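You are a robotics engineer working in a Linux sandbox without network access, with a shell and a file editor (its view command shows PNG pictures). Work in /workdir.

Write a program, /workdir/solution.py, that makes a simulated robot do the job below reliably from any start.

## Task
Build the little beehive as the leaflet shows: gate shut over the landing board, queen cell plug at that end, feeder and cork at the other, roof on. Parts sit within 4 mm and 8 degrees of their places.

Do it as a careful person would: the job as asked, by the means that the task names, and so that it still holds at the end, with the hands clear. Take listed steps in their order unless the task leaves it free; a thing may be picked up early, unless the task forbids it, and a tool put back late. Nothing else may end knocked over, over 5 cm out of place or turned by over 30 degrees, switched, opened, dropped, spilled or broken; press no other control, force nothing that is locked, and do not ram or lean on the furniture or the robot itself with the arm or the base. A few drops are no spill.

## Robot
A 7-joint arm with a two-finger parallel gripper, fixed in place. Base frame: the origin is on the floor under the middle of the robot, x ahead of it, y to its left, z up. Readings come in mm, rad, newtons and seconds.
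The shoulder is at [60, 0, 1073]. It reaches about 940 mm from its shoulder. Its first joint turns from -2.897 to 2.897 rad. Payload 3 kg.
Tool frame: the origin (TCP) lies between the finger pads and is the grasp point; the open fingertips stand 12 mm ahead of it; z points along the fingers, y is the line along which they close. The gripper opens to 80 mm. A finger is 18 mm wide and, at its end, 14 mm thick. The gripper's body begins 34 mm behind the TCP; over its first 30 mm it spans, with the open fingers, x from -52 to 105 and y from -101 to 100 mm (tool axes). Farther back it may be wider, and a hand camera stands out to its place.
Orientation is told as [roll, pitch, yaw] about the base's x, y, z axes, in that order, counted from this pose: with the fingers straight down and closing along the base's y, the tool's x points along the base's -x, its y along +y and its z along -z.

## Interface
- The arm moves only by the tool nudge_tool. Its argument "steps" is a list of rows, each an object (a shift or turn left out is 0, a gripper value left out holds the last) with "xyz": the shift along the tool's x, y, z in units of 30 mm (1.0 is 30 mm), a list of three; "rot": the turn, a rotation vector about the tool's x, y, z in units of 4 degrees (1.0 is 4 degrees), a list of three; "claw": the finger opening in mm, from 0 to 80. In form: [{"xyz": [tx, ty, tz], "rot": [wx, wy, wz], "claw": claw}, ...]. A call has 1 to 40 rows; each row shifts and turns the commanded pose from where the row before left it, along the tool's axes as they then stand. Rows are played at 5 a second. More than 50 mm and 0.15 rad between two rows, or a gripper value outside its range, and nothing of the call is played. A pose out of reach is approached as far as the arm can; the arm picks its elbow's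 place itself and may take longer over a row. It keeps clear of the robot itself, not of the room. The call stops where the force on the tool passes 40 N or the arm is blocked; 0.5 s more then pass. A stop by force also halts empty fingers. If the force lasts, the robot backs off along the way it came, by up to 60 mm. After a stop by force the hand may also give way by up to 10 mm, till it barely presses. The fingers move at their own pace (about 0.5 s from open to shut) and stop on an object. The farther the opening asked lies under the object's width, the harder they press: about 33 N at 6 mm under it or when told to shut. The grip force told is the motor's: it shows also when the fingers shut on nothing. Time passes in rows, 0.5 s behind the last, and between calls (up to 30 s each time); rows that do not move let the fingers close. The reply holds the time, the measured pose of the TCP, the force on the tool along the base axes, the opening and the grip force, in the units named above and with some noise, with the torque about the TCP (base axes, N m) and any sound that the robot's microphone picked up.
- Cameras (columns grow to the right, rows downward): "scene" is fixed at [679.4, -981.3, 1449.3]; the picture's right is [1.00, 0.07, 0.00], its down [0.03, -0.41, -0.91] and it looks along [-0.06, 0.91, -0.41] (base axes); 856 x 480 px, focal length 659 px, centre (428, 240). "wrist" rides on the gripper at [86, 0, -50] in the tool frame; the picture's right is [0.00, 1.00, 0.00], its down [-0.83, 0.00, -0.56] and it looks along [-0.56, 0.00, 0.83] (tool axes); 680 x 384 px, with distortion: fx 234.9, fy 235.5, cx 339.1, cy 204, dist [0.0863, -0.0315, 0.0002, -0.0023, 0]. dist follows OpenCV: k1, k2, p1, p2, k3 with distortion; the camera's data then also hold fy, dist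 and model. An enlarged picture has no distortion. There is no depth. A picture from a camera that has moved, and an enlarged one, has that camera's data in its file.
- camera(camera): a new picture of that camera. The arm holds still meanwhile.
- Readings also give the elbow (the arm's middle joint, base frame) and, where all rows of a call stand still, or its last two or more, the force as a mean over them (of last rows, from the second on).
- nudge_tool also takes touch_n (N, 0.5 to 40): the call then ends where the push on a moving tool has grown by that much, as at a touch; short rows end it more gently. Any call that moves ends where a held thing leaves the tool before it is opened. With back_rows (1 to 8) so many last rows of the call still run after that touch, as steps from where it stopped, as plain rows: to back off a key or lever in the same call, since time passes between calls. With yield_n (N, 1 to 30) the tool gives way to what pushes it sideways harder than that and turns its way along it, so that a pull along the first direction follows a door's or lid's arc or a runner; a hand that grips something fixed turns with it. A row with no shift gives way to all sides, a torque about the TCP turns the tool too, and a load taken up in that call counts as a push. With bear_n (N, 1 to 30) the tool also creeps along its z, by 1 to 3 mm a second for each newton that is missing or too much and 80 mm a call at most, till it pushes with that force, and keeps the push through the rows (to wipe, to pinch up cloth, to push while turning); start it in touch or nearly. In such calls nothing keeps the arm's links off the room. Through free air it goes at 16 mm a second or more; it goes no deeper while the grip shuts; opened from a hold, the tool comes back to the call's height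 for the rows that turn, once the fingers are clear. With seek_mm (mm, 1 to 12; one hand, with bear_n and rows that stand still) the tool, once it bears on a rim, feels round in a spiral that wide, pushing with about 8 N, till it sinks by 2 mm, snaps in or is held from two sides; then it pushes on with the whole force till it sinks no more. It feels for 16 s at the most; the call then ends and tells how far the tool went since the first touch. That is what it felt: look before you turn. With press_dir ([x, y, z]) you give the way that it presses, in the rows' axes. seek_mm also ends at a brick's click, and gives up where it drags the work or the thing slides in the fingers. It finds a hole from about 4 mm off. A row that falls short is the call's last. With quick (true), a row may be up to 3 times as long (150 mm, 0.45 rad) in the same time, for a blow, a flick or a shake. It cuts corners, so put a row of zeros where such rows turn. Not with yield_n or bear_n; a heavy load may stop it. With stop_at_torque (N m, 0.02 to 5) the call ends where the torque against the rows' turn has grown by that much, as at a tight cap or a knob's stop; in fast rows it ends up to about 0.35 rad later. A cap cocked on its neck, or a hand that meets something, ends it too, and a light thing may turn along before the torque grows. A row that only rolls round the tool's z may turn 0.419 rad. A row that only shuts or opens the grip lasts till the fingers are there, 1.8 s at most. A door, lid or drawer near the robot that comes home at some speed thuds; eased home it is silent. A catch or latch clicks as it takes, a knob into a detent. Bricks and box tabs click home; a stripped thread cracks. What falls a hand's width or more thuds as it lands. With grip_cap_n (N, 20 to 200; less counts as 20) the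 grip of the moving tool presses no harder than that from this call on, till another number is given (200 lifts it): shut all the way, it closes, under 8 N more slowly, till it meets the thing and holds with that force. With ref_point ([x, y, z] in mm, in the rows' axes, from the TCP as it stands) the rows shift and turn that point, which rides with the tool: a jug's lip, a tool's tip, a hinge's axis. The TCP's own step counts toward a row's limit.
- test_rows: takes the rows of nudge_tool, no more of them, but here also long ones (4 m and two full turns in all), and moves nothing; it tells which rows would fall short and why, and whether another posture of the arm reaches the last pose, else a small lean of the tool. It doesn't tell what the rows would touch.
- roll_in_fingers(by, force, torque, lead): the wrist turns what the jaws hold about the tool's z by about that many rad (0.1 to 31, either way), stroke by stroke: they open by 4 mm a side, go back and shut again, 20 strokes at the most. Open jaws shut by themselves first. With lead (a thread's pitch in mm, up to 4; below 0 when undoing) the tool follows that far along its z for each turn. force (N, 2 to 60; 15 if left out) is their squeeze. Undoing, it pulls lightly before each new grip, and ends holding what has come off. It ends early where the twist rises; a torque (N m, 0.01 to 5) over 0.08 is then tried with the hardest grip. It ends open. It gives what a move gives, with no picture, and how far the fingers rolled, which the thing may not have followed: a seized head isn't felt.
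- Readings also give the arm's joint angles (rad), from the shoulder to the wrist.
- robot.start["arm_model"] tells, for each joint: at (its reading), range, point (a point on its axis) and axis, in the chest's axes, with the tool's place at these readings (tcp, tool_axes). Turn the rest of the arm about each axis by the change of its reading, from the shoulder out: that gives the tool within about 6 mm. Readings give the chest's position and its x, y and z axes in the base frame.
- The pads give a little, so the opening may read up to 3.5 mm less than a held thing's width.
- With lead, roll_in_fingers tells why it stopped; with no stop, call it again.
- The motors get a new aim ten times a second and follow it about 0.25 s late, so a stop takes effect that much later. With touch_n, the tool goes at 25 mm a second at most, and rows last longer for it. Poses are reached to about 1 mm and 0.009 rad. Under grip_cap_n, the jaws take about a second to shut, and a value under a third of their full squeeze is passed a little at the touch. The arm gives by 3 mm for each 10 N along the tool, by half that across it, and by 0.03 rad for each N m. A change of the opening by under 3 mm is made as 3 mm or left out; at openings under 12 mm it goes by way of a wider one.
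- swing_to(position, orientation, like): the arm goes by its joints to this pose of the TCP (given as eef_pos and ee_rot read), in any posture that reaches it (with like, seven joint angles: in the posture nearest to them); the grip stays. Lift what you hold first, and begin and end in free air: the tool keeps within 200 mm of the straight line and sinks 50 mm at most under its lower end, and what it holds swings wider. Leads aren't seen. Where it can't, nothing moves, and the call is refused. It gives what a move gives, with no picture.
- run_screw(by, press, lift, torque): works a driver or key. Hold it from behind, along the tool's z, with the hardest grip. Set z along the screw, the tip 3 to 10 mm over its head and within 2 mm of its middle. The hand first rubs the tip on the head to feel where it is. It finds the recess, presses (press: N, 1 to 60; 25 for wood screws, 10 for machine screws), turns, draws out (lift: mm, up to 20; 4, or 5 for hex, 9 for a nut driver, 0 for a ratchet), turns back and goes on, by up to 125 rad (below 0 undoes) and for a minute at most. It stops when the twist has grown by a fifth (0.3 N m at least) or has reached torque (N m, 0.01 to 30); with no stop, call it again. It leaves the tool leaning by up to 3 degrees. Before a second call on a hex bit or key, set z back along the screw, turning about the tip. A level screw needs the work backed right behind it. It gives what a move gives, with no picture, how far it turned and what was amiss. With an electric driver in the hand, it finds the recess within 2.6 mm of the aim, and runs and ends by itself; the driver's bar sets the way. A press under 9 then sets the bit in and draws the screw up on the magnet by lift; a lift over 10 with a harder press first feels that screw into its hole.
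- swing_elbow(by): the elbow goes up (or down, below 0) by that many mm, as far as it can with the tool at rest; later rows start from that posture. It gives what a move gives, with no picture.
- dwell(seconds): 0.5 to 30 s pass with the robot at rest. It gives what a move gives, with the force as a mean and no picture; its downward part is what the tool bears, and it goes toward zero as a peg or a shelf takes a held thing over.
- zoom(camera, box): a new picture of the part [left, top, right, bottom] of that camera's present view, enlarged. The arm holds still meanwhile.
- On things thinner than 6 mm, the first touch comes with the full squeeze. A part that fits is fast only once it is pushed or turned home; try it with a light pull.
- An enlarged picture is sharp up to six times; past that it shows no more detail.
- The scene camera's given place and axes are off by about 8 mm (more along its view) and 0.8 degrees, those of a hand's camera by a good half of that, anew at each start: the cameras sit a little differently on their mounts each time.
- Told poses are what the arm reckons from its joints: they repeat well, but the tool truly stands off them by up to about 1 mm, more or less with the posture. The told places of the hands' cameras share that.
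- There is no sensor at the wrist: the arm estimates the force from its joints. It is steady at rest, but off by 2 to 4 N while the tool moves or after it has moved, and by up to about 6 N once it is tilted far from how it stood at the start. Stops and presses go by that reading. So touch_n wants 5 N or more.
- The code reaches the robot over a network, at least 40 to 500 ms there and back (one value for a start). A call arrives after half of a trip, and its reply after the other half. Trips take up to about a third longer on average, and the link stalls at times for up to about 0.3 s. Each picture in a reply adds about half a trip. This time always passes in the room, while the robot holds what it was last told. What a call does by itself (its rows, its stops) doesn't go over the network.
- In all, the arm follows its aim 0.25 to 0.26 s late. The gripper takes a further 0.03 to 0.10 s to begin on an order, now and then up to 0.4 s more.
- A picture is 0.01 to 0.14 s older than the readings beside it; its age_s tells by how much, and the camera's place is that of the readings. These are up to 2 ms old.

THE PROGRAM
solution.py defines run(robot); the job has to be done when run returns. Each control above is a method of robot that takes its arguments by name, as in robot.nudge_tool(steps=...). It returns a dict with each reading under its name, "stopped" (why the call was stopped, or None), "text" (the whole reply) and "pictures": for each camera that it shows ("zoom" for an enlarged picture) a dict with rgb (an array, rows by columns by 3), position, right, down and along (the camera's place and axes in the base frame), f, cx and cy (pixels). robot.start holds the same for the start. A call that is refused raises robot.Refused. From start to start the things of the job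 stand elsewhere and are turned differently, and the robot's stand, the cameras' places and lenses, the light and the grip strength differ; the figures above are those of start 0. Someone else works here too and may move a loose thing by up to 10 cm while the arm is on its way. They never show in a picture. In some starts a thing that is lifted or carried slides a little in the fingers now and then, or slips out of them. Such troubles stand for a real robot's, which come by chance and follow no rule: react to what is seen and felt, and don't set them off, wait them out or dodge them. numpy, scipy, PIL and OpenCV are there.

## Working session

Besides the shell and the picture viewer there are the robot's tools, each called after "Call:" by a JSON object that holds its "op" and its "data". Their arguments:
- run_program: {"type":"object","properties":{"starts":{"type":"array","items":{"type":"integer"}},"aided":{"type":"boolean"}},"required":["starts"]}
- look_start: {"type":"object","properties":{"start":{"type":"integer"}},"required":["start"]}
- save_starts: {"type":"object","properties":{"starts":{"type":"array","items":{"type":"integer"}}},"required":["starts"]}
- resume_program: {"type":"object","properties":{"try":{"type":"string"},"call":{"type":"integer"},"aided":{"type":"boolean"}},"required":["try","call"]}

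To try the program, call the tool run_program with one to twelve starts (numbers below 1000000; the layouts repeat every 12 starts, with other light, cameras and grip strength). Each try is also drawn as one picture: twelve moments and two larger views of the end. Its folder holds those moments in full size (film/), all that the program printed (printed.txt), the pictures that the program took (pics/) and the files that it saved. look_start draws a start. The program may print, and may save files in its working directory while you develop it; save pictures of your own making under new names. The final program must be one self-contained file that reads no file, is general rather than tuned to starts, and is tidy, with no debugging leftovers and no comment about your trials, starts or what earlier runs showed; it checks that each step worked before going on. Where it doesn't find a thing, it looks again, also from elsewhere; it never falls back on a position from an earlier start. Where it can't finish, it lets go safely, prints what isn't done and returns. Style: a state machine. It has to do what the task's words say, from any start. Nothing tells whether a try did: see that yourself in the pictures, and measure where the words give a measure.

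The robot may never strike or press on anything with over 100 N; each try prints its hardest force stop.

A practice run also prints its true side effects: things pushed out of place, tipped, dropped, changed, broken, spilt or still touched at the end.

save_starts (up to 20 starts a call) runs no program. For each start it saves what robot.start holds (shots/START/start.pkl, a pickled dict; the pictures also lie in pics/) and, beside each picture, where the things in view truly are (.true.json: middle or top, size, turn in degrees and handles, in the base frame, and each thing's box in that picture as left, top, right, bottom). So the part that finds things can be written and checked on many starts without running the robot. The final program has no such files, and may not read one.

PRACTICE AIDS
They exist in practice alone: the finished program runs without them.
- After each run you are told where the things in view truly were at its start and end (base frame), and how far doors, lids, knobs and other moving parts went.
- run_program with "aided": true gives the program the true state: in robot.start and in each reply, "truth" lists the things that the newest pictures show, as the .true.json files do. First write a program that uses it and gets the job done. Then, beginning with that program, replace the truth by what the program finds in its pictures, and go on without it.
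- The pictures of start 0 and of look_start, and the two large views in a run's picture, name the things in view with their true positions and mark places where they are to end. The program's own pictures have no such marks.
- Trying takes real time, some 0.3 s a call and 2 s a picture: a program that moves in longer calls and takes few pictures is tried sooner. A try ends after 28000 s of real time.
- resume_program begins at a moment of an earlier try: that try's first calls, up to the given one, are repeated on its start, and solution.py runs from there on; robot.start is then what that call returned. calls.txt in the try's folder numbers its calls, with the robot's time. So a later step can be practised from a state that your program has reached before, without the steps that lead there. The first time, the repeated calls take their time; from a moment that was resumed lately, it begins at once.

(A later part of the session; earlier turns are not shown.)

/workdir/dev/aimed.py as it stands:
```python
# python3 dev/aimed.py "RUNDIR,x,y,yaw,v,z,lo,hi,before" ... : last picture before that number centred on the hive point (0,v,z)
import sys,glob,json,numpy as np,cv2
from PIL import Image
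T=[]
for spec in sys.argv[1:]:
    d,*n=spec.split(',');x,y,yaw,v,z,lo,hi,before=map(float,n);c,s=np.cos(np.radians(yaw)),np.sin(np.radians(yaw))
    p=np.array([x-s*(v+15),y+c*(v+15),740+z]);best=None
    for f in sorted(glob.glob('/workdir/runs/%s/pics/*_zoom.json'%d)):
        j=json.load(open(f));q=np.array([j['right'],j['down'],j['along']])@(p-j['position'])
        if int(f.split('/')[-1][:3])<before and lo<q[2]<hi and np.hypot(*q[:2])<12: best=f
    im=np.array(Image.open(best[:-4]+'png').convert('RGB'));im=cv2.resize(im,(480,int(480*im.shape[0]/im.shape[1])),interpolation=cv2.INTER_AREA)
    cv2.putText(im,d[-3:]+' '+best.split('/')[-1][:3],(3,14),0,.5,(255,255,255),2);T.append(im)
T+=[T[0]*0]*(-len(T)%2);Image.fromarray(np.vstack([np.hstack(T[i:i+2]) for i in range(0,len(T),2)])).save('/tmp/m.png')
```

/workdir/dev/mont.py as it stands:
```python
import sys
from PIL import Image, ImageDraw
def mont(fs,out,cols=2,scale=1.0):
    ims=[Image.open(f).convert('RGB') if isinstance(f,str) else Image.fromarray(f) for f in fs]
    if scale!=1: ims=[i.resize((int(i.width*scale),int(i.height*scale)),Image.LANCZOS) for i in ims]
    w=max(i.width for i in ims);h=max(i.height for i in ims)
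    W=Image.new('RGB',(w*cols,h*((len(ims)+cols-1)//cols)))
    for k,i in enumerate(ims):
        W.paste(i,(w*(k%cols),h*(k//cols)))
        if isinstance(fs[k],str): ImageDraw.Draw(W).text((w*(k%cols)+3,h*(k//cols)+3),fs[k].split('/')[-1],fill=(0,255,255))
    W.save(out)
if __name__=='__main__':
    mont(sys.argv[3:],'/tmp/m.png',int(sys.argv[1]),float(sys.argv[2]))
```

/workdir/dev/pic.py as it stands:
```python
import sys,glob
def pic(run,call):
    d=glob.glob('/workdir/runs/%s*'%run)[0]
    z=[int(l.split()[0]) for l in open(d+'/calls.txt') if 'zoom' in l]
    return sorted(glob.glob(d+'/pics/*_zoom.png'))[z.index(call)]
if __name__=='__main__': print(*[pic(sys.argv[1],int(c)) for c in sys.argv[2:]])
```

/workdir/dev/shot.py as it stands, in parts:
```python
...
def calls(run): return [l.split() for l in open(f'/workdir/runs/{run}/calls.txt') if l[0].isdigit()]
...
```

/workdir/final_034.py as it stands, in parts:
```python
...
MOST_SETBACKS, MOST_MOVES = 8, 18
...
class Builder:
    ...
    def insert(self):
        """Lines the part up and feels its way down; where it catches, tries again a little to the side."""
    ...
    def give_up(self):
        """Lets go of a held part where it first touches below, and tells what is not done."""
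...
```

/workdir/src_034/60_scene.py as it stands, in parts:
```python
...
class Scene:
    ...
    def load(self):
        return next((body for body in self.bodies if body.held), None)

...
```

View /tmp/m.png

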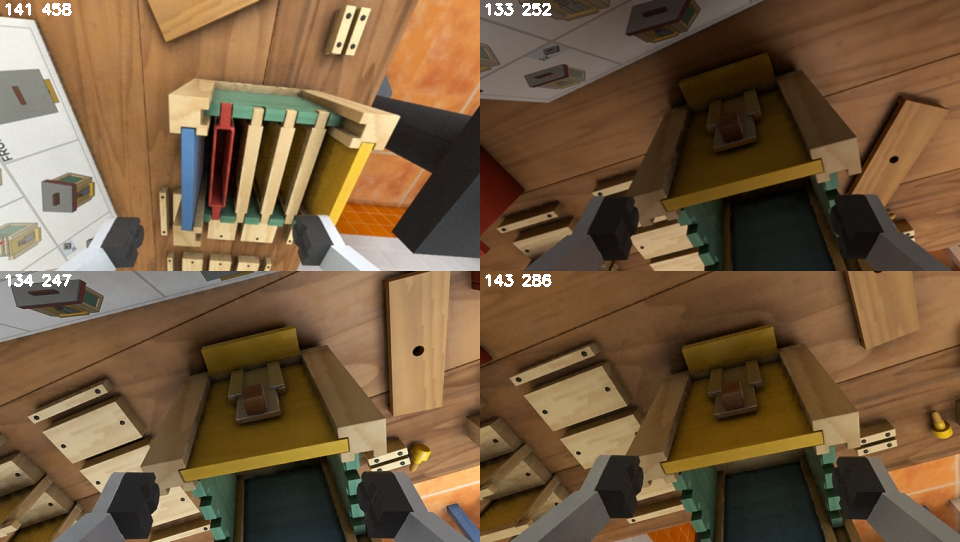

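Call:
{"op": "resume_program", "data": {"try": "034_start136", "call": 653}}

```text
start 136: the program ran to its end; ended at 1165 s after 22 calls; force stops 0; side effects: hive roof is still touched; picture: runs/035_start136/film.png
truly, at the start (base frame, mm): hive floor middle [522.0, 311.0, 816.0], turned -43.0 degrees; notched side wall middle [385.0, 442.0, 790.0], turned -45.0 degrees; notched side wall middle [435.0, 491.0, 790.0], turned -45.0 degrees; blue end wall middle [484.0, 541.0, 804.0], turned -45.0 degrees; entrance wall middle [322.0, 378.0, 804.0], turned -45.0 degrees; wax frame middle [212.0, 516.0, 782.0], turned -45.0 degrees; wax frame middle [258.0, 562.0, 782.0], turned -45.0 degrees; wax frame middle [304.0, 608.0, 782.0], turned -45.0 degrees; red feeder middle [389.0, 726.0, 782.0], turned 120.0 degrees; entrance gate middle [552.0, 142.0, 785.0], turned -45.0 degrees; cover board middle [693.0, 244.0, 748.0], turned 40.0 degrees; cover board middle [758.0, 42.0, 748.0], turned -37.0 degrees; queen cell plug middle [578.0, 189.0, 750.0], turned -175.0 degrees; cork stopper middle [697.0, 4.0, 773.0], turned -45.0 degrees; hive roof middle [924.0, 161.0, 766.0], turned -60.0 degrees
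truly, at the end (base frame, mm): hive floor middle [522.0, 308.0, 816.0], turned -43.0 degrees; notched side wall middle [580.0, 274.0, 814.0], turned -133.0 degrees; blue end wall middle [582.0, 374.0, 828.0], turned -43.0 degrees; entrance wall middle [479.0, 262.0, 828.0], turned -43.0 degrees; entrance gate middle [471.0, 253.0, 809.0], turned -42.0 degrees; cover board middle [512.0, 297.0, 864.0], turned 137.0 degrees; cover board middle [552.0, 341.0, 864.0], turned -43.0 degrees; queen cell plug middle [512.0, 297.0, 865.0], turned -125.0 degrees; cork stopper middle [552.0, 340.0, 875.0], turned 51.0 degrees; hive roof middle [924.0, 161.0, 766.0], turned -60.0 degrees; leaflet middle [766.0, 556.0, 873.0], turned -55.0 degrees
0 [864.6 150.  788.9] [ 1.2 -0.7 -2.2] [ 0.09  0.04 -0.18]  
1 [864.9 150.2 788.1] [ 1.  -1.1 -1.9] [ 0.1  -0.04 -0.12]  
2 [864.9 150.2 788.1] [ 1.  -1.1 -1.9] [ 0.1  -0.04 -0.12]  
3 [864.8 150.3 787.1] [ 0.7 -0.9 -1.5] [ 0.03 -0.05 -0.17]  
4 [864.8 150.3 787.1] [ 0.7 -0.9 -1.4] [ 0.02 -0.05 -0.18]  
5 [864.8 150.  786. ] [ 1.2 -0.7 -0.8] [-0.01  0.08 -0.09]  
6 [864.8 150.1 786. ] [ 1.1 -0.6 -0.7] [-0.02  0.08 -0.1 ]  
7 [864.6 149.9 784.9] [ 0.2 -0.6 -0.6] [ 0.05 -0.03 -0.14]  
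8 [864.6 149.8 784.9] [ 0.2 -0.6 -0.6] [ 0.05 -0.03 -0.14]  
9 [864.7 150.2 783.9] [-0.1 -0.4 -0.8] [ 0.01 -0.09  0.01]  
10 [864.7 150.1 783.8] [ 0.  -0.4 -0.8] [ 0.   -0.08  0.  ]  
11 [864.8 150.1 783.2] [ 0.6  0.1 -1.5] [0.01 0.17 0.04]  
12 [864.8 150.1 783.2] [ 0.6  0.  -1.5] [0.02 0.17 0.04]  
13 [864.7 150.1 782.2] [ 1.2  0.3 -2.1] [ 0.02  0.14 -0.12]  
14 [864.7 150.1 782.2] [ 1.2  0.3 -2. ] [ 0.02  0.13 -0.12]  
15 [864.8 150.1 781.8] [ 1.7  0.2 -0.7] [ 0.03  0.12 -0.05]  
16 [864.7 150.1 781.8] [1.4 0.2 0.4] [ 0.03  0.13 -0.05]  
17 [864.7 150.1 781.8] [0.5 0.1 2. ] [ 0.03  0.16 -0.05]  
18 [864.7 150.1 781.8] [0.4 0.1 2. ] [ 0.03  0.16 -0.06]  
19 [864.8 150.2 781.7] [-0.4  0.   3.5] [ 0.02  0.19 -0.05]  
20 [864.8 150.2 781.7] [-0.3  0.   3.6] [ 0.03  0.18 -0.06]  
21 [864.9 150.2 781.7] [-0.9 -0.2  5.2] [ 0.03  0.2  -0.04]
```

```bash
cd /workdir; cat > solution.py <<'EOF'
import numpy as np
def run(robot):
    d=np.array([np.sin(.17),0,np.cos(.17)])
    def show(n,r): print(n,np.round(r['eef_pos'],1),np.round(r['ft_force'],1),r['finger_gap'],(r['stopped'] or '')[:75])
    for trial in range(4):
        r=robot.nudge_tool(steps=[{"xyz":(d*18/23/30).tolist()}]*23,touch_n=6);show('touch',r)
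        r=robot.nudge_tool(steps=[{"xyz":(d*.5/30).tolist()}]*3);show('press',r)
        r=robot.nudge_tool(steps=[{}]*4,bear_n=10,press_dir=d.tolist());show('bear',r)
        r=robot.nudge_tool(steps=[{"xyz":(-d*12/30+np.array([0.02*trial,0,0])).tolist()},{}]);show('up',r)
EOF
```

```text
(no output)
```

Call:
{"op": "resume_program", "data": {"try": "034_start136", "call": 653}}

```text
start 136: the program ran to its end; ended at 1165 s after 16 calls; force stops 1, the hardest at 40 N; side effects: none; picture: runs/036_start136/film.png
truly, at the start (base frame, mm): hive floor middle [522.0, 311.0, 816.0], turned -43.0 degrees; notched side wall middle [385.0, 442.0, 790.0], turned -45.0 degrees; notched side wall middle [435.0, 491.0, 790.0], turned -45.0 degrees; blue end wall middle [484.0, 541.0, 804.0], turned -45.0 degrees; entrance wall middle [322.0, 378.0, 804.0], turned -45.0 degrees; wax frame middle [212.0, 516.0, 782.0], turned -45.0 degrees; wax frame middle [258.0, 562.0, 782.0], turned -45.0 degrees; wax frame middle [304.0, 608.0, 782.0], turned -45.0 degrees; red feeder middle [389.0, 726.0, 782.0], turned 120.0 degrees; entrance gate middle [552.0, 142.0, 785.0], turned -45.0 degrees; cover board middle [693.0, 244.0, 748.0], turned 40.0 degrees; cover board middle [758.0, 42.0, 748.0], turned -37.0 degrees; queen cell plug middle [578.0, 189.0, 750.0], turned -175.0 degrees; cork stopper middle [697.0, 4.0, 773.0], turned -45.0 degrees; hive roof middle [924.0, 161.0, 766.0], turned -60.0 degrees
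truly, at the end (base frame, mm): hive floor middle [522.0, 308.0, 816.0], turned -43.0 degrees; notched side wall middle [580.0, 274.0, 814.0], turned -133.0 degrees; blue end wall middle [582.0, 374.0, 828.0], turned -43.0 degrees; entrance wall middle [479.0, 262.0, 828.0], turned -43.0 degrees; entrance gate middle [471.0, 253.0, 809.0], turned -42.0 degrees; cover board middle [512.0, 297.0, 864.0], turned 137.0 degrees; cover board middle [552.0, 341.0, 864.0], turned -43.0 degrees; queen cell plug middle [512.0, 297.0, 865.0], turned -125.0 degrees; cork stopper middle [552.0, 340.0, 875.0], turned 51.0 degrees; hive roof middle [924.0, 161.0, 766.0], turned -60.0 degrees; leaflet middle [766.0, 556.0, 873.0], turned -55.0 degrees
touch [866.  150.  781.7] [ 1.4  0.6 -0.3] 0.0 stopped in row 14: the force on the tool changed by as much as was asked; t
press [864.5 151.  781.8] [ 0.7 -0.1 -2. ] 0.1 stopped in row 3: the force on the tool passed its limit at 40 N (the readi
bear [866.6 150.9 781.7] [-5.5 -0.1 11. ] 0.0 
up [865.3 150.8 785.8] [-0.2  0.1 -2.4] 0.0 
touch [865.2 150.9 781.9] [ 0.  -0.4 -2. ] 0.0 stopped in row 10: the force on the tool changed by as much as was asked; t
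press [865.4 151.  781.9] [-1.5 -0.2  2. ] 0.0 
bear [866.  150.8 781.5] [-2.7 -0.8  9.1] 0.0 
up [864.6 150.6 785.3] [ 0.9 -0.2 -1.4] 0.0 
touch [864.8 150.7 781.9] [ 0.1  0.8 -0.9] 0.0 stopped in row 11: the force on the tool changed by as much as was asked; t
press [865.1 150.7 781.9] [-0.9  0.5  2.7] 0.0 
bear [865.8 150.7 781.7] [0.  0.5 7.6] 0.0 
up [863.7 150.4 785.3] [ 0.8 -1.1 -1.4] 0.0 
touch [864.3 150.7 781.8] [ 0.8  0.6 -1. ] 0.0 stopped in row 12: the force on the tool changed by as much as was asked; t
press [864.5 150.6 781.8] [1.3 0.5 0.8] 0.0 
bear [864.6 150.6 781.8] [0.9 0.6 6.9] 0.0 
up [862.1 150.4 786.7] [ 0.7 -0.6 -2.8] 0.0
```

```bash
cd /workdir; cat > /tmp/e3.py <<'EOF'
import sys; sys.path.insert(0,'/workdir/dev'); from ed import sub
sub('80_', """        state = self.survey
        while state:
            try:
                log("STATE", state.__name__, self.step and self.step.name)
                state = state()
            except (Setback, self.arm.robot.Refused, ValueError, cv2.error) as trouble:
                log("SETBACK", type(trouble).__name__ * (type(trouble) is not Setback), trouble)
                self.setbacks += 1
                self.trouble = str(trouble)
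                state = self.recover if self.setbacks <= MOST_SETBACKS + 3 else self.give_up
""", """        \"\"\"Whatever goes wrong in a state is told and leads to recovery, or at last to giving up.\"\"\"
        state = self.survey
        while state and self.setbacks <= MOST_SETBACKS + 3:
            try:
                log("STATE", state.__name__, self.step and self.step.name)
                state = state()
            except Exception as trouble:
                log("SETBACK", __import__("traceback").format_exc() * (type(trouble) is not Setback), trouble)
                print(f"{type(trouble).__name__}: {trouble}")
                self.setbacks += 1
                state = self.recover
        if state:
            self.give_up()
""")
sub('80_', """        self.hand_views, self.trouble = [], ""
""", """        self.hand_views = []
""")
sub('80_', """if step.name not in self.built), "-", self.trouble)""", """if step.name not in self.built))""")
EOF
python3 /tmp/e3.py; ./mkfinal; cp -r src src_037; cp solution.py final_037.py; diff final_034.py final_037.py
```

```text
undefined: set()
unused defs: []
unused attrs: set()
unused globals: set()
2554 lines; longest 120 ; over 120: 0
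2106c2106
<         self.hand_views, self.trouble = [], ""
---
>         self.hand_views = []
2109a2110
>         """Whatever goes wrong in a state is told and leads to recovery, or at last to giving up."""
2111c2112
<         while state:
---
>         while state and self.setbacks <= MOST_SETBACKS + 3:
2114c2115,2116
<             except (Setback, self.arm.robot.Refused, ValueError, cv2.error) as trouble:
---
>             except Exception as trouble:
>                 print(f"{type(trouble).__name__}: {trouble}")
2116,2117c2118,2120
<                 self.trouble = str(trouble)
<                 state = self.recover if self.setbacks <= MOST_SETBACKS + 3 else self.give_up
---
>                 state = self.recover
>         if state:
>             self.give_up()
2546c2549
<         print("Not done:", ", ".join(step.name for step in STEPS if step.name not in self.built), "-", self.trouble)
---
>         print("Not done:", ", ".join(step.name for step in STEPS if step.name not in self.built))
```

Call:
{"op": "run_program", "data": {"starts": [144,145,146,147,148,149,150,151,152,153,154,155]}}

```text
start 144: the program ran to its end; ended at 1002 s after 633 calls; force stops 0; side effects: none; picture: runs/037_start144/film.png
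truly, at the start (base frame, mm): hive floor middle [561.0, 330.0, 816.0], turned 138.0 degrees; notched side wall middle [385.0, 442.0, 790.0], turned -45.0 degrees; notched side wall middle [435.0, 491.0, 790.0], turned -45.0 degrees; blue end wall middle [484.0, 541.0, 804.0], turned -45.0 degrees; entrance wall middle [322.0, 378.0, 804.0], turned -45.0 degrees; wax frame middle [212.0, 516.0, 782.0], turned -45.0 degrees; wax frame middle [258.0, 562.0, 782.0], turned -45.0 degrees; wax frame middle [304.0, 608.0, 782.0], turned -45.0 degrees; red feeder middle [578.0, 576.0, 782.0], turned 152.0 degrees; entrance gate middle [546.0, 170.0, 758.0], turned 125.0 degrees; cover board middle [752.0, 325.0, 748.0], turned 49.0 degrees; cover board middle [733.0, 103.0, 748.0], turned -43.0 degrees; queen cell plug middle [624.0, 75.0, 750.0], turned 152.0 degrees; cork stopper middle [697.0, 4.0, 773.0], turned -45.0 degrees; hive roof middle [891.0, 187.0, 766.0], turned -114.0 degrees
truly, at the end (base frame, mm): hive floor middle [563.0, 332.0, 816.0], turned 138.0 degrees; notched side wall middle [603.0, 278.0, 814.0], turned -132.0 degrees; blue end wall middle [504.0, 265.0, 828.0], turned -42.0 degrees; cover board middle [533.0, 299.0, 864.0], turned 138.0 degrees; cover board middle [573.0, 342.0, 864.0], turned -42.0 degrees; hive roof middle [553.0, 321.0, 897.0], turned -42.0 degrees; leaflet middle [789.0, 600.0, 873.0], turned -50.0 degrees
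Setback: the arm did not arrive (stopped in row 4: the held thing left the tool; the commanded pose is now the measured one)
Setback: the second side wall slipped out of the fingers
The hive is built.

start 145: the program ran to its end; ended at 902 s after 566 calls; force stops 0; side effects: none; picture: runs/037_start145/film.png
truly, at the start (base frame, mm): hive floor middle [546.0, 502.0, 816.0], turned 133.0 degrees; notched side wall middle [315.0, 513.0, 790.0], turned -45.0 degrees; notched side wall middle [364.0, 562.0, 790.0], turned -45.0 degrees; blue end wall middle [414.0, 612.0, 804.0], turned -45.0 degrees; entrance wall middle [251.0, 449.0, 804.0], turned -45.0 degrees; wax frame middle [141.0, 587.0, 782.0], turned -45.0 degrees; wax frame middle [187.0, 633.0, 782.0], turned -45.0 degrees; wax frame middle [233.0, 679.0, 782.0], turned -45.0 degrees; red feeder middle [361.0, 796.0, 782.0], turned 46.0 degrees; entrance gate middle [422.0, 303.0, 745.0], turned 102.0 degrees; cover board middle [604.0, 321.0, 748.0], turned 12.0 degrees; cover board middle [713.0, 121.0, 748.0], turned -25.0 degrees; queen cell plug middle [504.0, 255.0, 750.0], turned -117.0 degrees; cork stopper middle [626.0, 74.0, 773.0], turned -45.0 degrees; hive roof middle [890.0, 319.0, 766.0], turned -120.0 degrees
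truly, at the end (base frame, mm): hive floor middle [549.0, 505.0, 816.0], turned 133.0 degrees; notched side wall middle [583.0, 447.0, 814.0], turned 43.0 degrees; blue end wall middle [484.0, 443.0, 828.0], turned -47.0 degrees; cover board middle [560.0, 515.0, 864.0], turned 133.0 degrees; cover board middle [517.0, 475.0, 864.0], turned 133.0 degrees; hive roof middle [539.0, 495.0, 897.0], turned -47.0 degrees; leaflet middle [716.0, 677.0, 873.0], turned -41.0 degrees
The hive is built.

start 146: the program ran to its end; ended at 1096 s after 569 calls; force stops 0; side effects: none; picture: runs/037_start146/film.png
truly, at the start (base frame, mm): hive floor middle [491.0, 392.0, 816.0], turned 125.0 degrees; notched side wall middle [315.0, 513.0, 790.0], turned -45.0 degrees; notched side wall middle [364.0, 562.0, 790.0], turned -45.0 degrees; blue end wall middle [414.0, 612.0, 804.0], turned -45.0 degrees; entrance wall middle [251.0, 449.0, 804.0], turned -45.0 degrees; wax frame middle [141.0, 587.0, 782.0], turned -45.0 degrees; wax frame middle [187.0, 633.0, 782.0], turned -45.0 degrees; wax frame middle [233.0, 679.0, 782.0], turned -45.0 degrees; red feeder middle [367.0, 839.0, 782.0], turned 175.0 degrees; entrance gate middle [410.0, 208.0, 745.0], turned -123.0 degrees; cover board middle [629.0, 274.0, 748.0], turned -144.0 degrees; cover board middle [680.0, 106.0, 748.0], turned 138.0 degrees; queen cell plug middle [497.0, 175.0, 750.0], turned 105.0 degrees; cork stopper middle [626.0, 74.0, 773.0], turned -45.0 degrees; hive roof middle [836.0, 241.0, 766.0], turned 42.0 degrees
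truly, at the end (base frame, mm): hive floor middle [492.0, 393.0, 816.0], turned 125.0 degrees; notched side wall middle [518.0, 331.0, 814.0], turned -145.0 degrees; blue end wall middle [419.0, 342.0, 828.0], turned -55.0 degrees; cover board middle [456.0, 368.0, 864.0], turned -55.0 degrees; cover board middle [505.0, 402.0, 864.0], turned 125.0 degrees; hive roof middle [480.0, 385.0, 897.0], turned 125.0 degrees; leaflet middle [631.0, 637.0, 873.0], turned -55.0 degrees
The hive is built.

start 147: the program ran to its end; ended at 880 s after 563 calls; force stops 0; side effects: none; picture: runs/037_start147/film.png
truly, at the start (base frame, mm): hive floor middle [593.0, 309.0, 816.0], turned -43.0 degrees; notched side wall middle [421.0, 407.0, 790.0], turned -45.0 degrees; notched side wall middle [470.0, 456.0, 790.0], turned -45.0 degrees; blue end wall middle [520.0, 506.0, 804.0], turned -45.0 degrees; entrance wall middle [357.0, 343.0, 804.0], turned -45.0 degrees; wax frame middle [247.0, 481.0, 782.0], turned -45.0 degrees; wax frame middle [293.0, 527.0, 782.0], turned -45.0 degrees; wax frame middle [339.0, 573.0, 782.0], turned -45.0 degrees; red feeder middle [521.0, 683.0, 782.0], turned -63.0 degrees; entrance gate middle [676.0, 123.0, 745.0], turned 54.0 degrees; cover board middle [780.0, 259.0, 748.0], turned 47.0 degrees; cover board middle [817.0, 43.0, 748.0], turned -52.0 degrees; queen cell plug middle [534.0, 156.0, 750.0], turned 77.0 degrees; cork stopper middle [732.0, -32.0, 773.0], turned -45.0 degrees; hive roof middle [917.0, 177.0, 766.0], turned -54.0 degrees
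truly, at the end (base frame, mm): hive floor middle [592.0, 308.0, 816.0], turned -43.0 degrees; notched side wall middle [650.0, 274.0, 814.0], turned -133.0 degrees; entrance wall middle [549.0, 261.0, 828.0], turned -43.0 degrees; entrance gate middle [541.0, 252.0, 809.0], turned -43.0 degrees; cover board middle [623.0, 340.0, 864.0], turned 138.0 degrees; cover board middle [582.0, 296.0, 864.0], turned -43.0 degrees; hive roof middle [602.0, 319.0, 897.0], turned -43.0 degrees; leaflet middle [817.0, 549.0, 873.0], turned -43.0 degrees
The hive is built.

start 148: the program ran to its end; ended at 1027 s after 644 calls; force stops 1, the hardest at 40 N; side effects: none; picture: runs/037_start148/film.png
truly, at the start (base frame, mm): hive floor middle [522.0, 311.0, 816.0], turned -43.0 degrees; notched side wall middle [385.0, 442.0, 790.0], turned -45.0 degrees; notched side wall middle [435.0, 491.0, 790.0], turned -45.0 degrees; blue end wall middle [484.0, 541.0, 804.0], turned -45.0 degrees; entrance wall middle [322.0, 378.0, 804.0], turned -45.0 degrees; wax frame middle [212.0, 516.0, 782.0], turned -45.0 degrees; wax frame middle [258.0, 562.0, 782.0], turned -45.0 degrees; wax frame middle [304.0, 608.0, 782.0], turned -45.0 degrees; red feeder middle [389.0, 726.0, 782.0], turned 120.0 degrees; entrance gate middle [552.0, 142.0, 785.0], turned -45.0 degrees; cover board middle [693.0, 244.0, 748.0], turned 40.0 degrees; cover board middle [758.0, 42.0, 748.0], turned -37.0 degrees; queen cell plug middle [578.0, 189.0, 750.0], turned -175.0 degrees; cork stopper middle [697.0, 4.0, 773.0], turned -45.0 degrees; hive roof middle [924.0, 161.0, 766.0], turned -60.0 degrees
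truly, at the end (base frame, mm): hive floor middle [521.0, 310.0, 816.0], turned -43.0 degrees; notched side wall middle [580.0, 276.0, 814.0], turned -133.0 degrees; entrance wall middle [479.0, 263.0, 828.0], turned -43.0 degrees; entrance gate middle [471.0, 254.0, 809.0], turned -43.0 degrees; cover board middle [511.0, 299.0, 864.0], turned 137.0 degrees; cover board middle [552.0, 342.0, 864.0], turned -43.0 degrees; hive roof middle [532.0, 321.0, 897.0], turned -43.0 degrees; leaflet middle [766.0, 556.0, 873.0], turned -55.0 degrees
The hive is built.

start 149: the program ran to its end; ended at 1664 s after 764 calls; force stops 4, the hardest at 40 N; side effects: none; picture: runs/037_start149/film.png
truly, at the start (base frame, mm): hive floor middle [471.0, 363.0, 816.0], turned -46.0 degrees; notched side wall middle [350.0, 477.0, 790.0], turned -45.0 degrees; notched side wall middle [400.0, 527.0, 790.0], turned -45.0 degrees; blue end wall middle [449.0, 576.0, 804.0], turned -45.0 degrees; entrance wall middle [286.0, 414.0, 804.0], turned -45.0 degrees; wax frame middle [177.0, 552.0, 782.0], turned -45.0 degrees; wax frame middle [223.0, 598.0, 782.0], turned -45.0 degrees; wax frame middle [269.0, 643.0, 782.0], turned -45.0 degrees; red feeder middle [381.0, 735.0, 782.0], turned -171.0 degrees; entrance gate middle [589.0, 206.0, 745.0], turned 115.0 degrees; cover board middle [630.0, 315.0, 748.0], turned 58.0 degrees; cover board middle [688.0, 156.0, 748.0], turned -45.0 degrees; queen cell plug middle [575.0, 85.0, 750.0], turned -136.0 degrees; cork stopper middle [661.0, 39.0, 773.0], turned -45.0 degrees; hive roof middle [905.0, 221.0, 766.0], turned 21.0 degrees
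truly, at the end (base frame, mm): hive floor middle [471.0, 363.0, 816.0], turned -46.0 degrees; notched side wall middle [527.0, 326.0, 814.0], turned -136.0 degrees; blue end wall middle [535.0, 425.0, 828.0], turned -46.0 degrees; entrance wall middle [426.0, 319.0, 828.0], turned -46.0 degrees; entrance gate middle [417.0, 310.0, 809.0], turned -46.0 degrees; cover board middle [502.0, 395.0, 864.0], turned 134.0 degrees; cover board middle [460.0, 353.0, 864.0], turned -46.0 degrees; queen cell plug middle [460.0, 353.0, 865.0], turned -147.0 degrees; cork stopper middle [503.0, 395.0, 875.0], turned 43.0 degrees; hive roof middle [879.0, 207.0, 766.0], turned 16.0 degrees
Setback: the roof is not where it was
Setback: the arm did not arrive (out of reach)
Setback: the arm did not arrive (stopped in row 2: the force on the tool passed its limit at 40 N (the readings are from after the stop); the commanded pose is now the measured one)
Setback: the arm did not arrive (out of reach)
Setback: the roof is not where it was
Setback: the arm did not arrive (stopped in row 2: the force on the tool passed its limit at 40 N (the readings are from after the stop); the commanded pose is now the measured one)
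Setback: the arm did not arrive (stopped in row 2: the force on the tool passed its limit at 40 N (the readings are from after the stop); the commanded pose is now the measured one)
Setback: the arm did not arrive (out of reach)
Setback: the arm did not arrive (out of reach)
Not done: roof

start 150: the program ran to its end; ended at 974 s after 548 calls; force stops 0; side effects: none; picture: runs/037_start150/film.png
truly, at the start (base frame, mm): hive floor middle [538.0, 376.0, 816.0], turned -39.0 degrees; notched side wall middle [385.0, 513.0, 790.0], turned -45.0 degrees; notched side wall middle [435.0, 562.0, 790.0], turned -45.0 degrees; blue end wall middle [484.0, 612.0, 804.0], turned -45.0 degrees; entrance wall middle [322.0, 449.0, 804.0], turned -45.0 degrees; wax frame middle [212.0, 587.0, 782.0], turned -45.0 degrees; wax frame middle [258.0, 633.0, 782.0], turned -45.0 degrees; wax frame middle [304.0, 679.0, 782.0], turned -45.0 degrees; red feeder middle [400.0, 771.0, 782.0], turned -179.0 degrees; entrance gate middle [449.0, 237.0, 745.0], turned 88.0 degrees; cover board middle [674.0, 297.0, 748.0], turned 48.0 degrees; cover board middle [762.0, 104.0, 748.0], turned -45.0 degrees; queen cell plug middle [609.0, 148.0, 750.0], turned -95.0 degrees; cork stopper middle [697.0, 74.0, 773.0], turned -45.0 degrees; hive roof middle [851.0, 246.0, 766.0], turned 45.0 degrees
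truly, at the end (base frame, mm): hive floor middle [537.0, 375.0, 816.0], turned -39.0 degrees; notched side wall middle [597.0, 345.0, 814.0], turned -129.0 degrees; entrance wall middle [496.0, 327.0, 828.0], turned -39.0 degrees; entrance gate middle [489.0, 317.0, 809.0], turned -39.0 degrees; cover board middle [564.0, 410.0, 864.0], turned 140.0 degrees; cover board middle [527.0, 364.0, 864.0], turned -40.0 degrees; hive roof middle [547.0, 388.0, 897.0], turned 141.0 degrees
The hive is built.

start 151: the program ran to its end; ended at 2417 s after 938 calls; force stops 0; side effects: none; picture: runs/037_start151/film.png
truly, at the start (base frame, mm): hive floor middle [576.0, 298.0, 816.0], turned -61.0 degrees; notched side wall middle [421.0, 407.0, 790.0], turned -45.0 degrees; notched side wall middle [470.0, 456.0, 790.0], turned -45.0 degrees; blue end wall middle [520.0, 506.0, 804.0], turned -45.0 degrees; entrance wall middle [357.0, 343.0, 804.0], turned -45.0 degrees; wax frame middle [247.0, 481.0, 782.0], turned -45.0 degrees; wax frame middle [293.0, 527.0, 782.0], turned -45.0 degrees; wax frame middle [339.0, 573.0, 782.0], turned -45.0 degrees; red feeder middle [420.0, 707.0, 782.0], turned -109.0 degrees; entrance gate middle [433.0, 188.0, 745.0], turned -115.0 degrees; cover board middle [708.0, 199.0, 748.0], turned 47.0 degrees; cover board middle [754.0, 49.0, 748.0], turned -58.0 degrees; queen cell plug middle [560.0, 97.0, 750.0], turned -119.0 degrees; cork stopper middle [732.0, -32.0, 773.0], turned -45.0 degrees; hive roof middle [907.0, 164.0, 766.0], turned 156.0 degrees
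truly, at the end (base frame, mm): hive floor middle [631.0, 340.0, 816.0], turned -60.0 degrees; notched side wall middle [678.0, 291.0, 814.0], turned -150.0 degrees; notched side wall middle [611.0, 405.0, 814.0], turned 30.0 degrees; blue end wall middle [708.0, 385.0, 828.0], turned -60.0 degrees; entrance wall middle [577.0, 308.0, 828.0], turned -59.0 degrees; wax frame middle [247.0, 481.0, 782.0], turned -45.0 degrees; wax frame middle [293.0, 527.0, 782.0], turned -45.0 degrees; wax frame middle [339.0, 573.0, 782.0], turned -45.0 degrees; red feeder middle [420.0, 707.0, 782.0], turned -109.0 degrees; entrance gate middle [464.0, 449.0, 784.0], turned 135.0 degrees; cover board middle [708.0, 199.0, 748.0], turned 47.0 degrees; cover board middle [754.0, 49.0, 748.0], turned -58.0 degrees; queen cell plug middle [560.0, 97.0, 750.0], turned -119.0 degrees; cork stopper middle [732.0, -32.0, 773.0], turned -45.0 degrees; hive roof middle [907.0, 164.0, 766.0], turned 156.0 degrees; leaflet middle [763.0, 546.0, 873.0], turned -31.0 degrees
Setback: the hive is not where it was
Setback: the arm did not arrive (stopped in row 6: the held thing left the tool; the commanded pose is now the measured one)
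Setback: the gate slipped out of the fingers
Setback: the gate is not where it was
Setback: the gate is not in sight
Setback: the fingers missed the gate
Setback: the gate is not where it was
Setback: the gate is not where it was
Setback: the gate is not where it was
Setback: there is no grip on the gate
Not done: gate, first frame, second frame, third frame, feeder, first cover, second cover, queen cell plug, cork, roof

start 152: the program ran to its end; ended at 983 s after 627 calls; force stops 2, the hardest at 40 N; side effects: none; picture: runs/037_start152/film.png
truly, at the start (base frame, mm): hive floor middle [663.0, 384.0, 816.0], turned -134.0 degrees; notched side wall middle [421.0, 407.0, 790.0], turned -45.0 degrees; notched side wall middle [470.0, 456.0, 790.0], turned -45.0 degrees; blue end wall middle [520.0, 506.0, 804.0], turned -45.0 degrees; entrance wall middle [357.0, 343.0, 804.0], turned -45.0 degrees; wax frame middle [247.0, 481.0, 782.0], turned -45.0 degrees; wax frame middle [293.0, 527.0, 782.0], turned -45.0 degrees; wax frame middle [339.0, 573.0, 782.0], turned -45.0 degrees; red feeder middle [419.0, 663.0, 782.0], turned 125.0 degrees; entrance gate middle [513.0, 227.0, 745.0], turned -40.0 degrees; cover board middle [706.0, 157.0, 748.0], turned 47.0 degrees; cover board middle [774.0, 11.0, 748.0], turned -49.0 degrees; queen cell plug middle [591.0, 157.0, 750.0], turned -166.0 degrees; cork stopper middle [732.0, -32.0, 773.0], turned -45.0 degrees; hive roof middle [928.0, 114.0, 766.0], turned -55.0 degrees
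truly, at the end (base frame, mm): hive floor middle [661.0, 383.0, 816.0], turned -134.0 degrees; notched side wall middle [626.0, 326.0, 814.0], turned -44.0 degrees; notched side wall middle [717.0, 421.0, 814.0], turned -44.0 degrees; blue end wall middle [726.0, 322.0, 828.0], turned -134.0 degrees; entrance wall middle [615.0, 427.0, 828.0], turned -134.0 degrees; cover board middle [650.0, 394.0, 864.0], turned 46.0 degrees; cover board middle [694.0, 352.0, 864.0], turned -134.0 degrees; queen cell plug middle [650.0, 394.0, 865.0], turned 109.0 degrees; cork stopper middle [694.0, 351.0, 875.0], turned -7.0 degrees; hive roof middle [836.0, 123.0, 766.0], turned -59.0 degrees; leaflet middle [856.0, 538.0, 873.0], turned -45.0 degrees
Setback: the roof has swung round in the fingers
Setback: there is no place to set the roof down
Setback: there is no place to set the roof down
Setback: there is no place to set the roof down
Setback: there is no place to set the roof down
Setback: there is no place to set the roof down
Setback: there is no place to set the roof down
Setback: there is no place to set the roof down
Setback: there is no place to set the roof down
Setback: there is no place to set the roof down
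Setback: there is no place to set the roof down
Setback: there is no place to set the roof down
Not done: roof

start 153: the program ran to its end; ended at 934 s after 595 calls; force stops 0; side effects: none; picture: runs/037_start153/film.png
truly, at the start (base frame, mm): hive floor middle [586.0, -35.0, 816.0], turned -89.0 degrees; notched side wall middle [585.0, 140.0, 790.0], turned -90.0 degrees; notched side wall middle [655.0, 140.0, 790.0], turned -90.0 degrees; blue end wall middle [725.0, 140.0, 804.0], turned -90.0 degrees; entrance wall middle [495.0, 140.0, 804.0], turned -90.0 degrees; wax frame middle [515.0, 315.0, 782.0], turned -90.0 degrees; wax frame middle [580.0, 315.0, 782.0], turned -90.0 degrees; wax frame middle [645.0, 315.0, 782.0], turned -90.0 degrees; red feeder middle [878.0, 372.0, 782.0], turned -34.0 degrees; entrance gate middle [561.0, -196.0, 745.0], turned 130.0 degrees; cover board middle [665.0, -212.0, 748.0], turned 24.0 degrees; cover board middle [575.0, -397.0, 748.0], turned -95.0 degrees; queen cell plug middle [523.0, -280.0, 750.0], turned 121.0 degrees; cork stopper middle [495.0, -390.0, 773.0], turned -90.0 degrees; hive roof middle [758.0, -495.0, 766.0], turned 45.0 degrees
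truly, at the end (base frame, mm): hive floor middle [584.0, -35.0, 816.0], turned -89.0 degrees; notched side wall middle [598.0, 31.0, 814.0], turned 1.0 degrees; entrance wall middle [521.0, -36.0, 828.0], turned -89.0 degrees; entrance gate middle [509.0, -36.0, 809.0], turned -89.0 degrees; cover board middle [572.0, -36.0, 864.0], turned 91.0 degrees; cover board middle [630.0, -35.0, 864.0], turned -89.0 degrees; hive roof middle [599.0, -34.0, 897.0], turned 91.0 degrees; leaflet middle [952.0, 63.0, 873.0], turned -80.0 degrees
The hive is built.

start 154: the program ran to its end; ended at 1857 s after 924 calls; force stops 0; side effects: none; picture: runs/037_start154/film.png
truly, at the start (base frame, mm): hive floor middle [618.0, 310.0, 816.0], turned -44.0 degrees; notched side wall middle [456.0, 442.0, 790.0], turned -45.0 degrees; notched side wall middle [506.0, 491.0, 790.0], turned -45.0 degrees; blue end wall middle [555.0, 541.0, 804.0], turned -45.0 degrees; entrance wall middle [392.0, 378.0, 804.0], turned -45.0 degrees; wax frame middle [283.0, 516.0, 782.0], turned -45.0 degrees; wax frame middle [329.0, 562.0, 782.0], turned -45.0 degrees; wax frame middle [375.0, 608.0, 782.0], turned -45.0 degrees; red feeder middle [543.0, 712.0, 782.0], turned -143.0 degrees; entrance gate middle [511.0, 184.0, 745.0], turned -64.0 degrees; cover board middle [765.0, 247.0, 748.0], turned 48.0 degrees; cover board middle [799.0, 79.0, 748.0], turned -45.0 degrees; queen cell plug middle [645.0, 98.0, 750.0], turned 123.0 degrees; cork stopper middle [767.0, 4.0, 773.0], turned -45.0 degrees; hive roof middle [922.0, 180.0, 766.0], turned 47.0 degrees
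truly, at the end (base frame, mm): hive floor middle [618.0, 309.0, 816.0], turned -45.0 degrees; notched side wall middle [675.0, 273.0, 814.0], turned -135.0 degrees; entrance wall middle [574.0, 264.0, 828.0], turned -45.0 degrees; entrance gate middle [565.0, 255.0, 809.0], turned -45.0 degrees; cover board middle [649.0, 340.0, 864.0], turned 135.0 degrees; cover board middle [607.0, 298.0, 864.0], turned -45.0 degrees; hive roof middle [629.0, 319.0, 897.0], turned 135.0 degrees; leaflet middle [884.0, 548.0, 873.0], turned -48.0 degrees
Setback: the fingers met something at the gate
Setback: the arm did not arrive (stopped in row 4: the force on the tool changed by as much as was asked; the commanded pose now lies on the row's line, as far along as the tool got)
Setback: the gate slipped out of the fingers
Setback: the gate is not where it was
Setback: the gate is not in sight
The hive is built.

start 155: the program ran to its end; ended at 1076 s after 632 calls; force stops 0; side effects: none; picture: runs/037_start155/film.png
truly, at the start (base frame, mm): hive floor middle [491.0, 423.0, 816.0], turned 128.0 degrees; notched side wall middle [350.0, 548.0, 790.0], turned -45.0 degrees; notched side wall middle [400.0, 598.0, 790.0], turned -45.0 degrees; blue end wall middle [449.0, 647.0, 804.0], turned -45.0 degrees; entrance wall middle [286.0, 484.0, 804.0], turned -45.0 degrees; wax frame middle [177.0, 622.0, 782.0], turned -45.0 degrees; wax frame middle [223.0, 668.0, 782.0], turned -45.0 degrees; wax frame middle [269.0, 714.0, 782.0], turned -45.0 degrees; red feeder middle [398.0, 769.0, 782.0], turned 137.0 degrees; entrance gate middle [576.0, 292.0, 745.0], turned 117.0 degrees; cover board middle [696.0, 382.0, 748.0], turned 48.0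 degrees; cover board middle [723.0, 175.0, 748.0], turned -45.0 degrees; queen cell plug middle [578.0, 191.0, 750.0], turned -31.0 degrees; cork stopper middle [661.0, 110.0, 773.0], turned -45.0 degrees; hive roof middle [913.0, 274.0, 766.0], turned 87.0 degrees
truly, at the end (base frame, mm): hive floor middle [493.0, 424.0, 816.0], turned 128.0 degrees; notched side wall middle [523.0, 364.0, 814.0], turned -142.0 degrees; blue end wall middle [424.0, 369.0, 828.0], turned -52.0 degrees; cover board middle [459.0, 397.0, 864.0], turned 128.0 degrees; cover board middle [505.0, 434.0, 864.0], turned -52.0 degrees; hive roof middle [483.0, 414.0, 897.0], turned 128.0 degrees
Setback: the arm did not arrive (stopped in row 3: the held thing left the tool; the commanded pose is now the measured one)
Setback: the second cover slipped out of the fingers
The hive is built.
```

```bash
cd /workdir; tail -175 runs/037_start149/calls.txt | awk '{printf "%s:%d:%s ", $1,$2,substr($4,1,2)}'; echo; echo; tail -50 runs/037_start152/calls.txt | awk '{printf "%s:%.1f:%s ", $1,$2,substr($4,1,2)}'; ls runs/037_start149/film runs/037_start152/film | tr '\n' ' '; python3 dev/mont.py 3 0.7 $(ls runs/037_start152/pics/*_zoom.png | tail -6)
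```

```text
590:1153:zo 591:1157:nu 592:1157:zo 593:1164:nu 594:1170:nu 595:1171:zo 596:1174:nu 597:1175:zo 598:1179:nu 599:1179:zo 600:1183:nu 601:1183:zo 602:1197:nu 603:1203:nu 604:1204:zo 605:1205:nu 606:1208:nu 607:1210:nu 608:1213:nu 609:1214:zo 610:1215:nu 611:1220:nu 612:1220:zo 613:1224:nu 614:1224:zo 615:1228:nu 616:1229:zo 617:1236:nu 618:1243:nu 619:1243:zo 620:1247:nu 621:1247:zo 622:1251:nu 623:1251:zo 624:1255:nu 625:1256:zo 626:1270:nu 627:1276:nu 628:1277:zo 629:1279:nu 630:1281:nu 631:1283:nu 632:1286:nu 633:1287:zo 634:1288:nu 635:1293:nu 636:1293:zo 637:1297:nu 638:1298:zo 639:1301:nu 640:1302:zo 641:1310:nu 642:1316:nu 643:1316:zo 644:1320:nu 645:1321:zo 646:1324:nu 647:1325:zo 648:1329:nu 649:1329:zo 650:1343:nu 651:1349:nu 652:1349:zo 653:1351:nu 654:1353:nu 655:1355:nu 656:1358:nu 657:1359:nu 658:1361:nu 659:1362:nu 660:1365:nu 661:1365:zo 662:1371:nu 663:1373:nu 664:1373:zo 665:1375:nu 666:1379:nu 667:1380:nu 668:1384:nu 669:1385:nu 670:1387:nu 671:1388:nu 672:1390:nu 673:1391:zo 674:1392:nu 675:1394:nu 676:1397:nu 677:1397:zo 678:1399:nu 679:1404:nu 680:1404:zo 681:1408:nu 682:1408:zo 683:1412:nu 684:1413:zo 685:1416:nu 686:1417:zo 687:1430:nu 688:1436:nu 689:1436:zo 690:1438:nu 691:1440:nu 692:1442:nu 693:1446:nu 694:1446:zo 695:1448:nu 696:1452:nu 697:1453:zo 698:1456:nu 699:1457:zo 700:1461:nu 701:1461:zo 702:1469:nu 703:1476:nu 704:1476:zo 705:1480:nu 706:1480:zo 707:1484:nu 708:1485:zo 709:1488:nu 710:1489:zo 711:1503:nu 712:1509:nu 713:1509:zo 714:1511:nu 715:1514:nu 716:1517:nu 717:1520:nu 718:1521:zo 719:1522:nu 720:1527:nu 721:1527:zo 722:1531:nu 723:1531:zo 724:1535:nu 725:1536:zo 726:1544:nu 727:1550:nu 728:1550:zo 729:1554:nu 730:1555:zo 731:1558:nu 732:1559:zo 733:1563:nu 734:1563:zo 735:1577:nu 736:1583:nu 737:1584:zo 738:1585:nu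 739:1588:nu 740:1590:nu 741:1593:nu 742:1594:zo 743:1595:nu 744:1599:nu 745:1600:zo 746:1604:nu 747:1604:zo 748:1608:nu 749:1608:zo 750:1617:nu 751:1623:nu 752:1624:zo 753:1628:nu 754:1628:zo 755:1632:nu 756:1632:zo 757:1636:nu 758:1636:zo 759:1650:nu 760:1656:nu 761:1657:zo 762:1658:nu 763:1661:nu 764:1664:nu 

578:892.0:nu 579:892.9:nu 580:893.9:nu 581:895.3:nu 582:896.9:nu 583:897.0:zo 584:902.8:nu 585:904.2:nu 586:904.3:zo 587:905.4:nu 588:908.4:nu 589:909.6:nu 590:912.8:nu 591:913.7:nu 592:914.7:nu 593:915.9:nu 594:917.3:nu 595:917.4:zo 596:917.7:te 597:918.7:nu 598:922.8:nu 599:922.8:zo 600:924.0:nu 601:926.6:nu 602:927.5:nu 603:928.9:nu 604:928.9:zo 605:935.5:nu 606:936.5:nu 607:936.5:zo 608:940.0:nu 609:940.1:zo 610:943.5:nu 611:943.6:zo 612:947.2:nu 613:947.3:zo 614:951.0:nu 615:953.1:nu 616:955.3:nu 617:957.4:nu 618:959.8:nu 619:961.9:nu 620:964.1:nu 621:966.2:nu 622:968.5:nu 623:970.6:nu 624:972.7:nu 625:979.5:nu 626:980.5:nu 627:983.0:nu runs/037_start149/film: 00_0s.png 01_38s.png 02_121s.png 03_183s.png 04_261s.png 05_406s.png 06_558s.png 07_857s.png 08_1002s.png 09_1175s.png 10_1446s.png 11_1664s.png  runs/037_start152/film: 00_0s.png 01_34s.png 02_85s.png 03_133s.png 04_190s.png 05_239s.png 06_336s.png 07_416s.png 08_573s.png 09_782s.png 10_867s.png 11_983s.png 
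```

View /tmp/m.png

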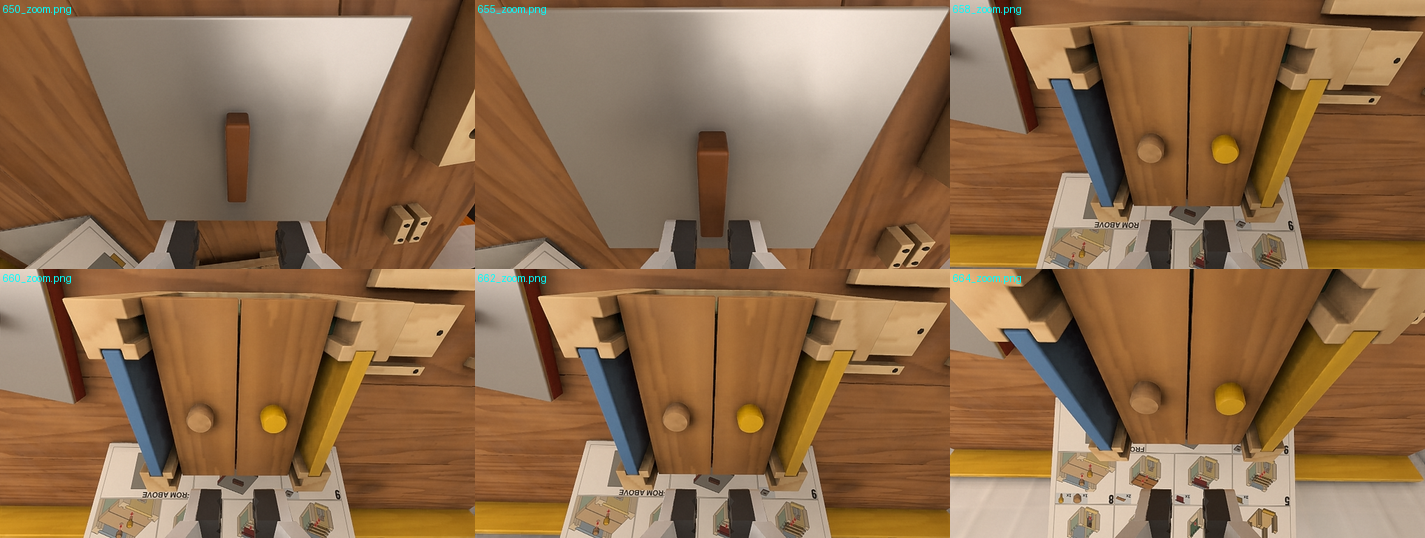

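```bash
cd /workdir; python3 dev/mont.py 3 0.7 $(python3 dev/pic.py 037_start149 604 652 661 664 673 761) runs/037_start149/film/10_1446s.png runs/037_start149/film/11_1664s.png runs/037_start149/film/09_1175s.png; python3 - <<'EOF'
import sys,json,numpy as np; sys.path.insert(0,'/workdir/dev')
from pic import pic
for l in open('/workdir/runs/037_start149/calls.txt'):
    c=int(l.split()[0])
    if 'zoom' in l and (545<c<610 or c in (628,652,661,664,673,677,689,713,737,761)):
        j=json.load(open(pic('037_start149',c)[:-3]+'json'));R=np.array([j['right'],j['down'],j['along']])
        y=R[0];x=-.83*R[1]-.56*R[2];z=-.56*R[1]+.83*R[2];p=np.array(j['position'])-86*x+50*z
        print(c,l.split()[1],p.round(),'r %.0f'%np.hypot(p[0]-60,p[1]),'z',z.round(2),'x',x.round(2))
EOF
```

```text
549 1054.9 [501. 385. 993.] r 585 z [-0.02 -0.14 -0.99] x [-0.15 -0.98  0.14]
551 1058.4 [494. 393. 993.] r 585 z [-0.12 -0.05 -0.99] x [-0.92 -0.37  0.13]
554 1070.0 [862. 209. 822.] r 828 z [ 0.25  0.06 -0.97] x [-0.94 -0.24 -0.26]
563 1086.4 [760. 177. 916.] r 722 z [-0.27 -0.07 -0.96] x [-0.93 -0.23  0.28]
567 1092.5 [ 452.  345. 1036.] r 523 z [-0.2  -0.18 -0.96] x [-0.72 -0.64  0.27]
570 1099.6 [804. 219. 958.] r 775 z [-0.07  0.19 -0.98] x [-0.32  0.93  0.2 ]
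572 1103.8 [768. 181. 958.] r 731 z [-0.19 -0.05 -0.98] x [-0.95 -0.24  0.2 ]
574 1108.1 [819. 162. 957.] r 776 z [ 0.03 -0.2  -0.98] x [ 0.16 -0.97  0.2 ]
577 1113.8 [856. 198. 959.] r 820 z [ 0.2   0.01 -0.98] x [0.98 0.07 0.2 ]
580 1132.3 [849. 183. 820.] r 810 z [ 0.17  0.04 -0.99] x [-0.96 -0.23 -0.18]
585 1142.2 [ 454.  348. 1036.] r 526 z [-0.21 -0.18 -0.96] x [-0.72 -0.63  0.27]
588 1148.9 [792. 193. 981.] r 757 z [-0.15  0.23 -0.96] x [-0.53  0.81  0.27]
590 1153.2 [755. 161. 980.] r 714 z [-0.26 -0.06 -0.96] x [-0.94 -0.22  0.27]
592 1157.4 [800. 150. 980.] r 755 z [-0.03 -0.27 -0.96] x [-0.12 -0.96  0.27]
595 1171.1 [810. 204. 957.] r 777 z [-0.07  0.19 -0.98] x [-0.3   0.93  0.21]
597 1175.4 [773. 165. 957.] r 731 z [-0.2  -0.05 -0.98] x [-0.96 -0.22  0.2 ]
599 1179.6 [822. 147. 957.] r 776 z [ 0.03 -0.2  -0.98] x [ 0.14 -0.97  0.21]
601 1183.8 [860. 180. 958.] r 820 z [ 0.21  0.01 -0.98] x [0.98 0.05 0.21]
604 1204.1 [853. 184. 821.] r 814 z [ 0.17  0.04 -0.99] x [-0.96 -0.22 -0.17]
609 1214.1 [ 454.  347. 1037.] r 525 z [-0.21 -0.18 -0.96] x [-0.72 -0.64  0.27]
628 1277.4 [852. 185. 821.] r 813 z [ 0.17  0.04 -0.99] x [-0.96 -0.22 -0.17]
652 1349.7 [859. 189. 821.] r 821 z [ 0.25  0.06 -0.97] x [-0.94 -0.22 -0.26]
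661 1365.5 [762. 170. 924.] r 723 z [-0.26 -0.06 -0.96] x [-0.94 -0.22  0.27]
664 1373.5 [851. 189. 822.] r 813 z [ 0.17  0.04 -0.99] x [-0.96 -0.23 -0.18]
673 1391.3 [759. 171. 917.] r 720 z [-0.27 -0.06 -0.96] x [-0.94 -0.23  0.27]
677 1397.6 [ 454.  347. 1036.] r 525 z [-0.21 -0.18 -0.96] x [-0.72 -0.63  0.27]
689 1436.7 [833. 205. 822.] r 800 z [ 0.1   0.1  -0.99] x [-0.87 -0.48 -0.14]
713 1509.7 [832. 207. 821.] r 799 z [ 0.1   0.1  -0.99] x [-0.87 -0.48 -0.14]
737 1584.0 [831. 207. 821.] r 799 z [ 0.1   0.09 -0.99] x [-0.87 -0.48 -0.13]
761 1657.0 [842. 197. 821.] r 807 z [ 0.17  0.04 -0.99] x [-0.96 -0.24 -0.17]
```

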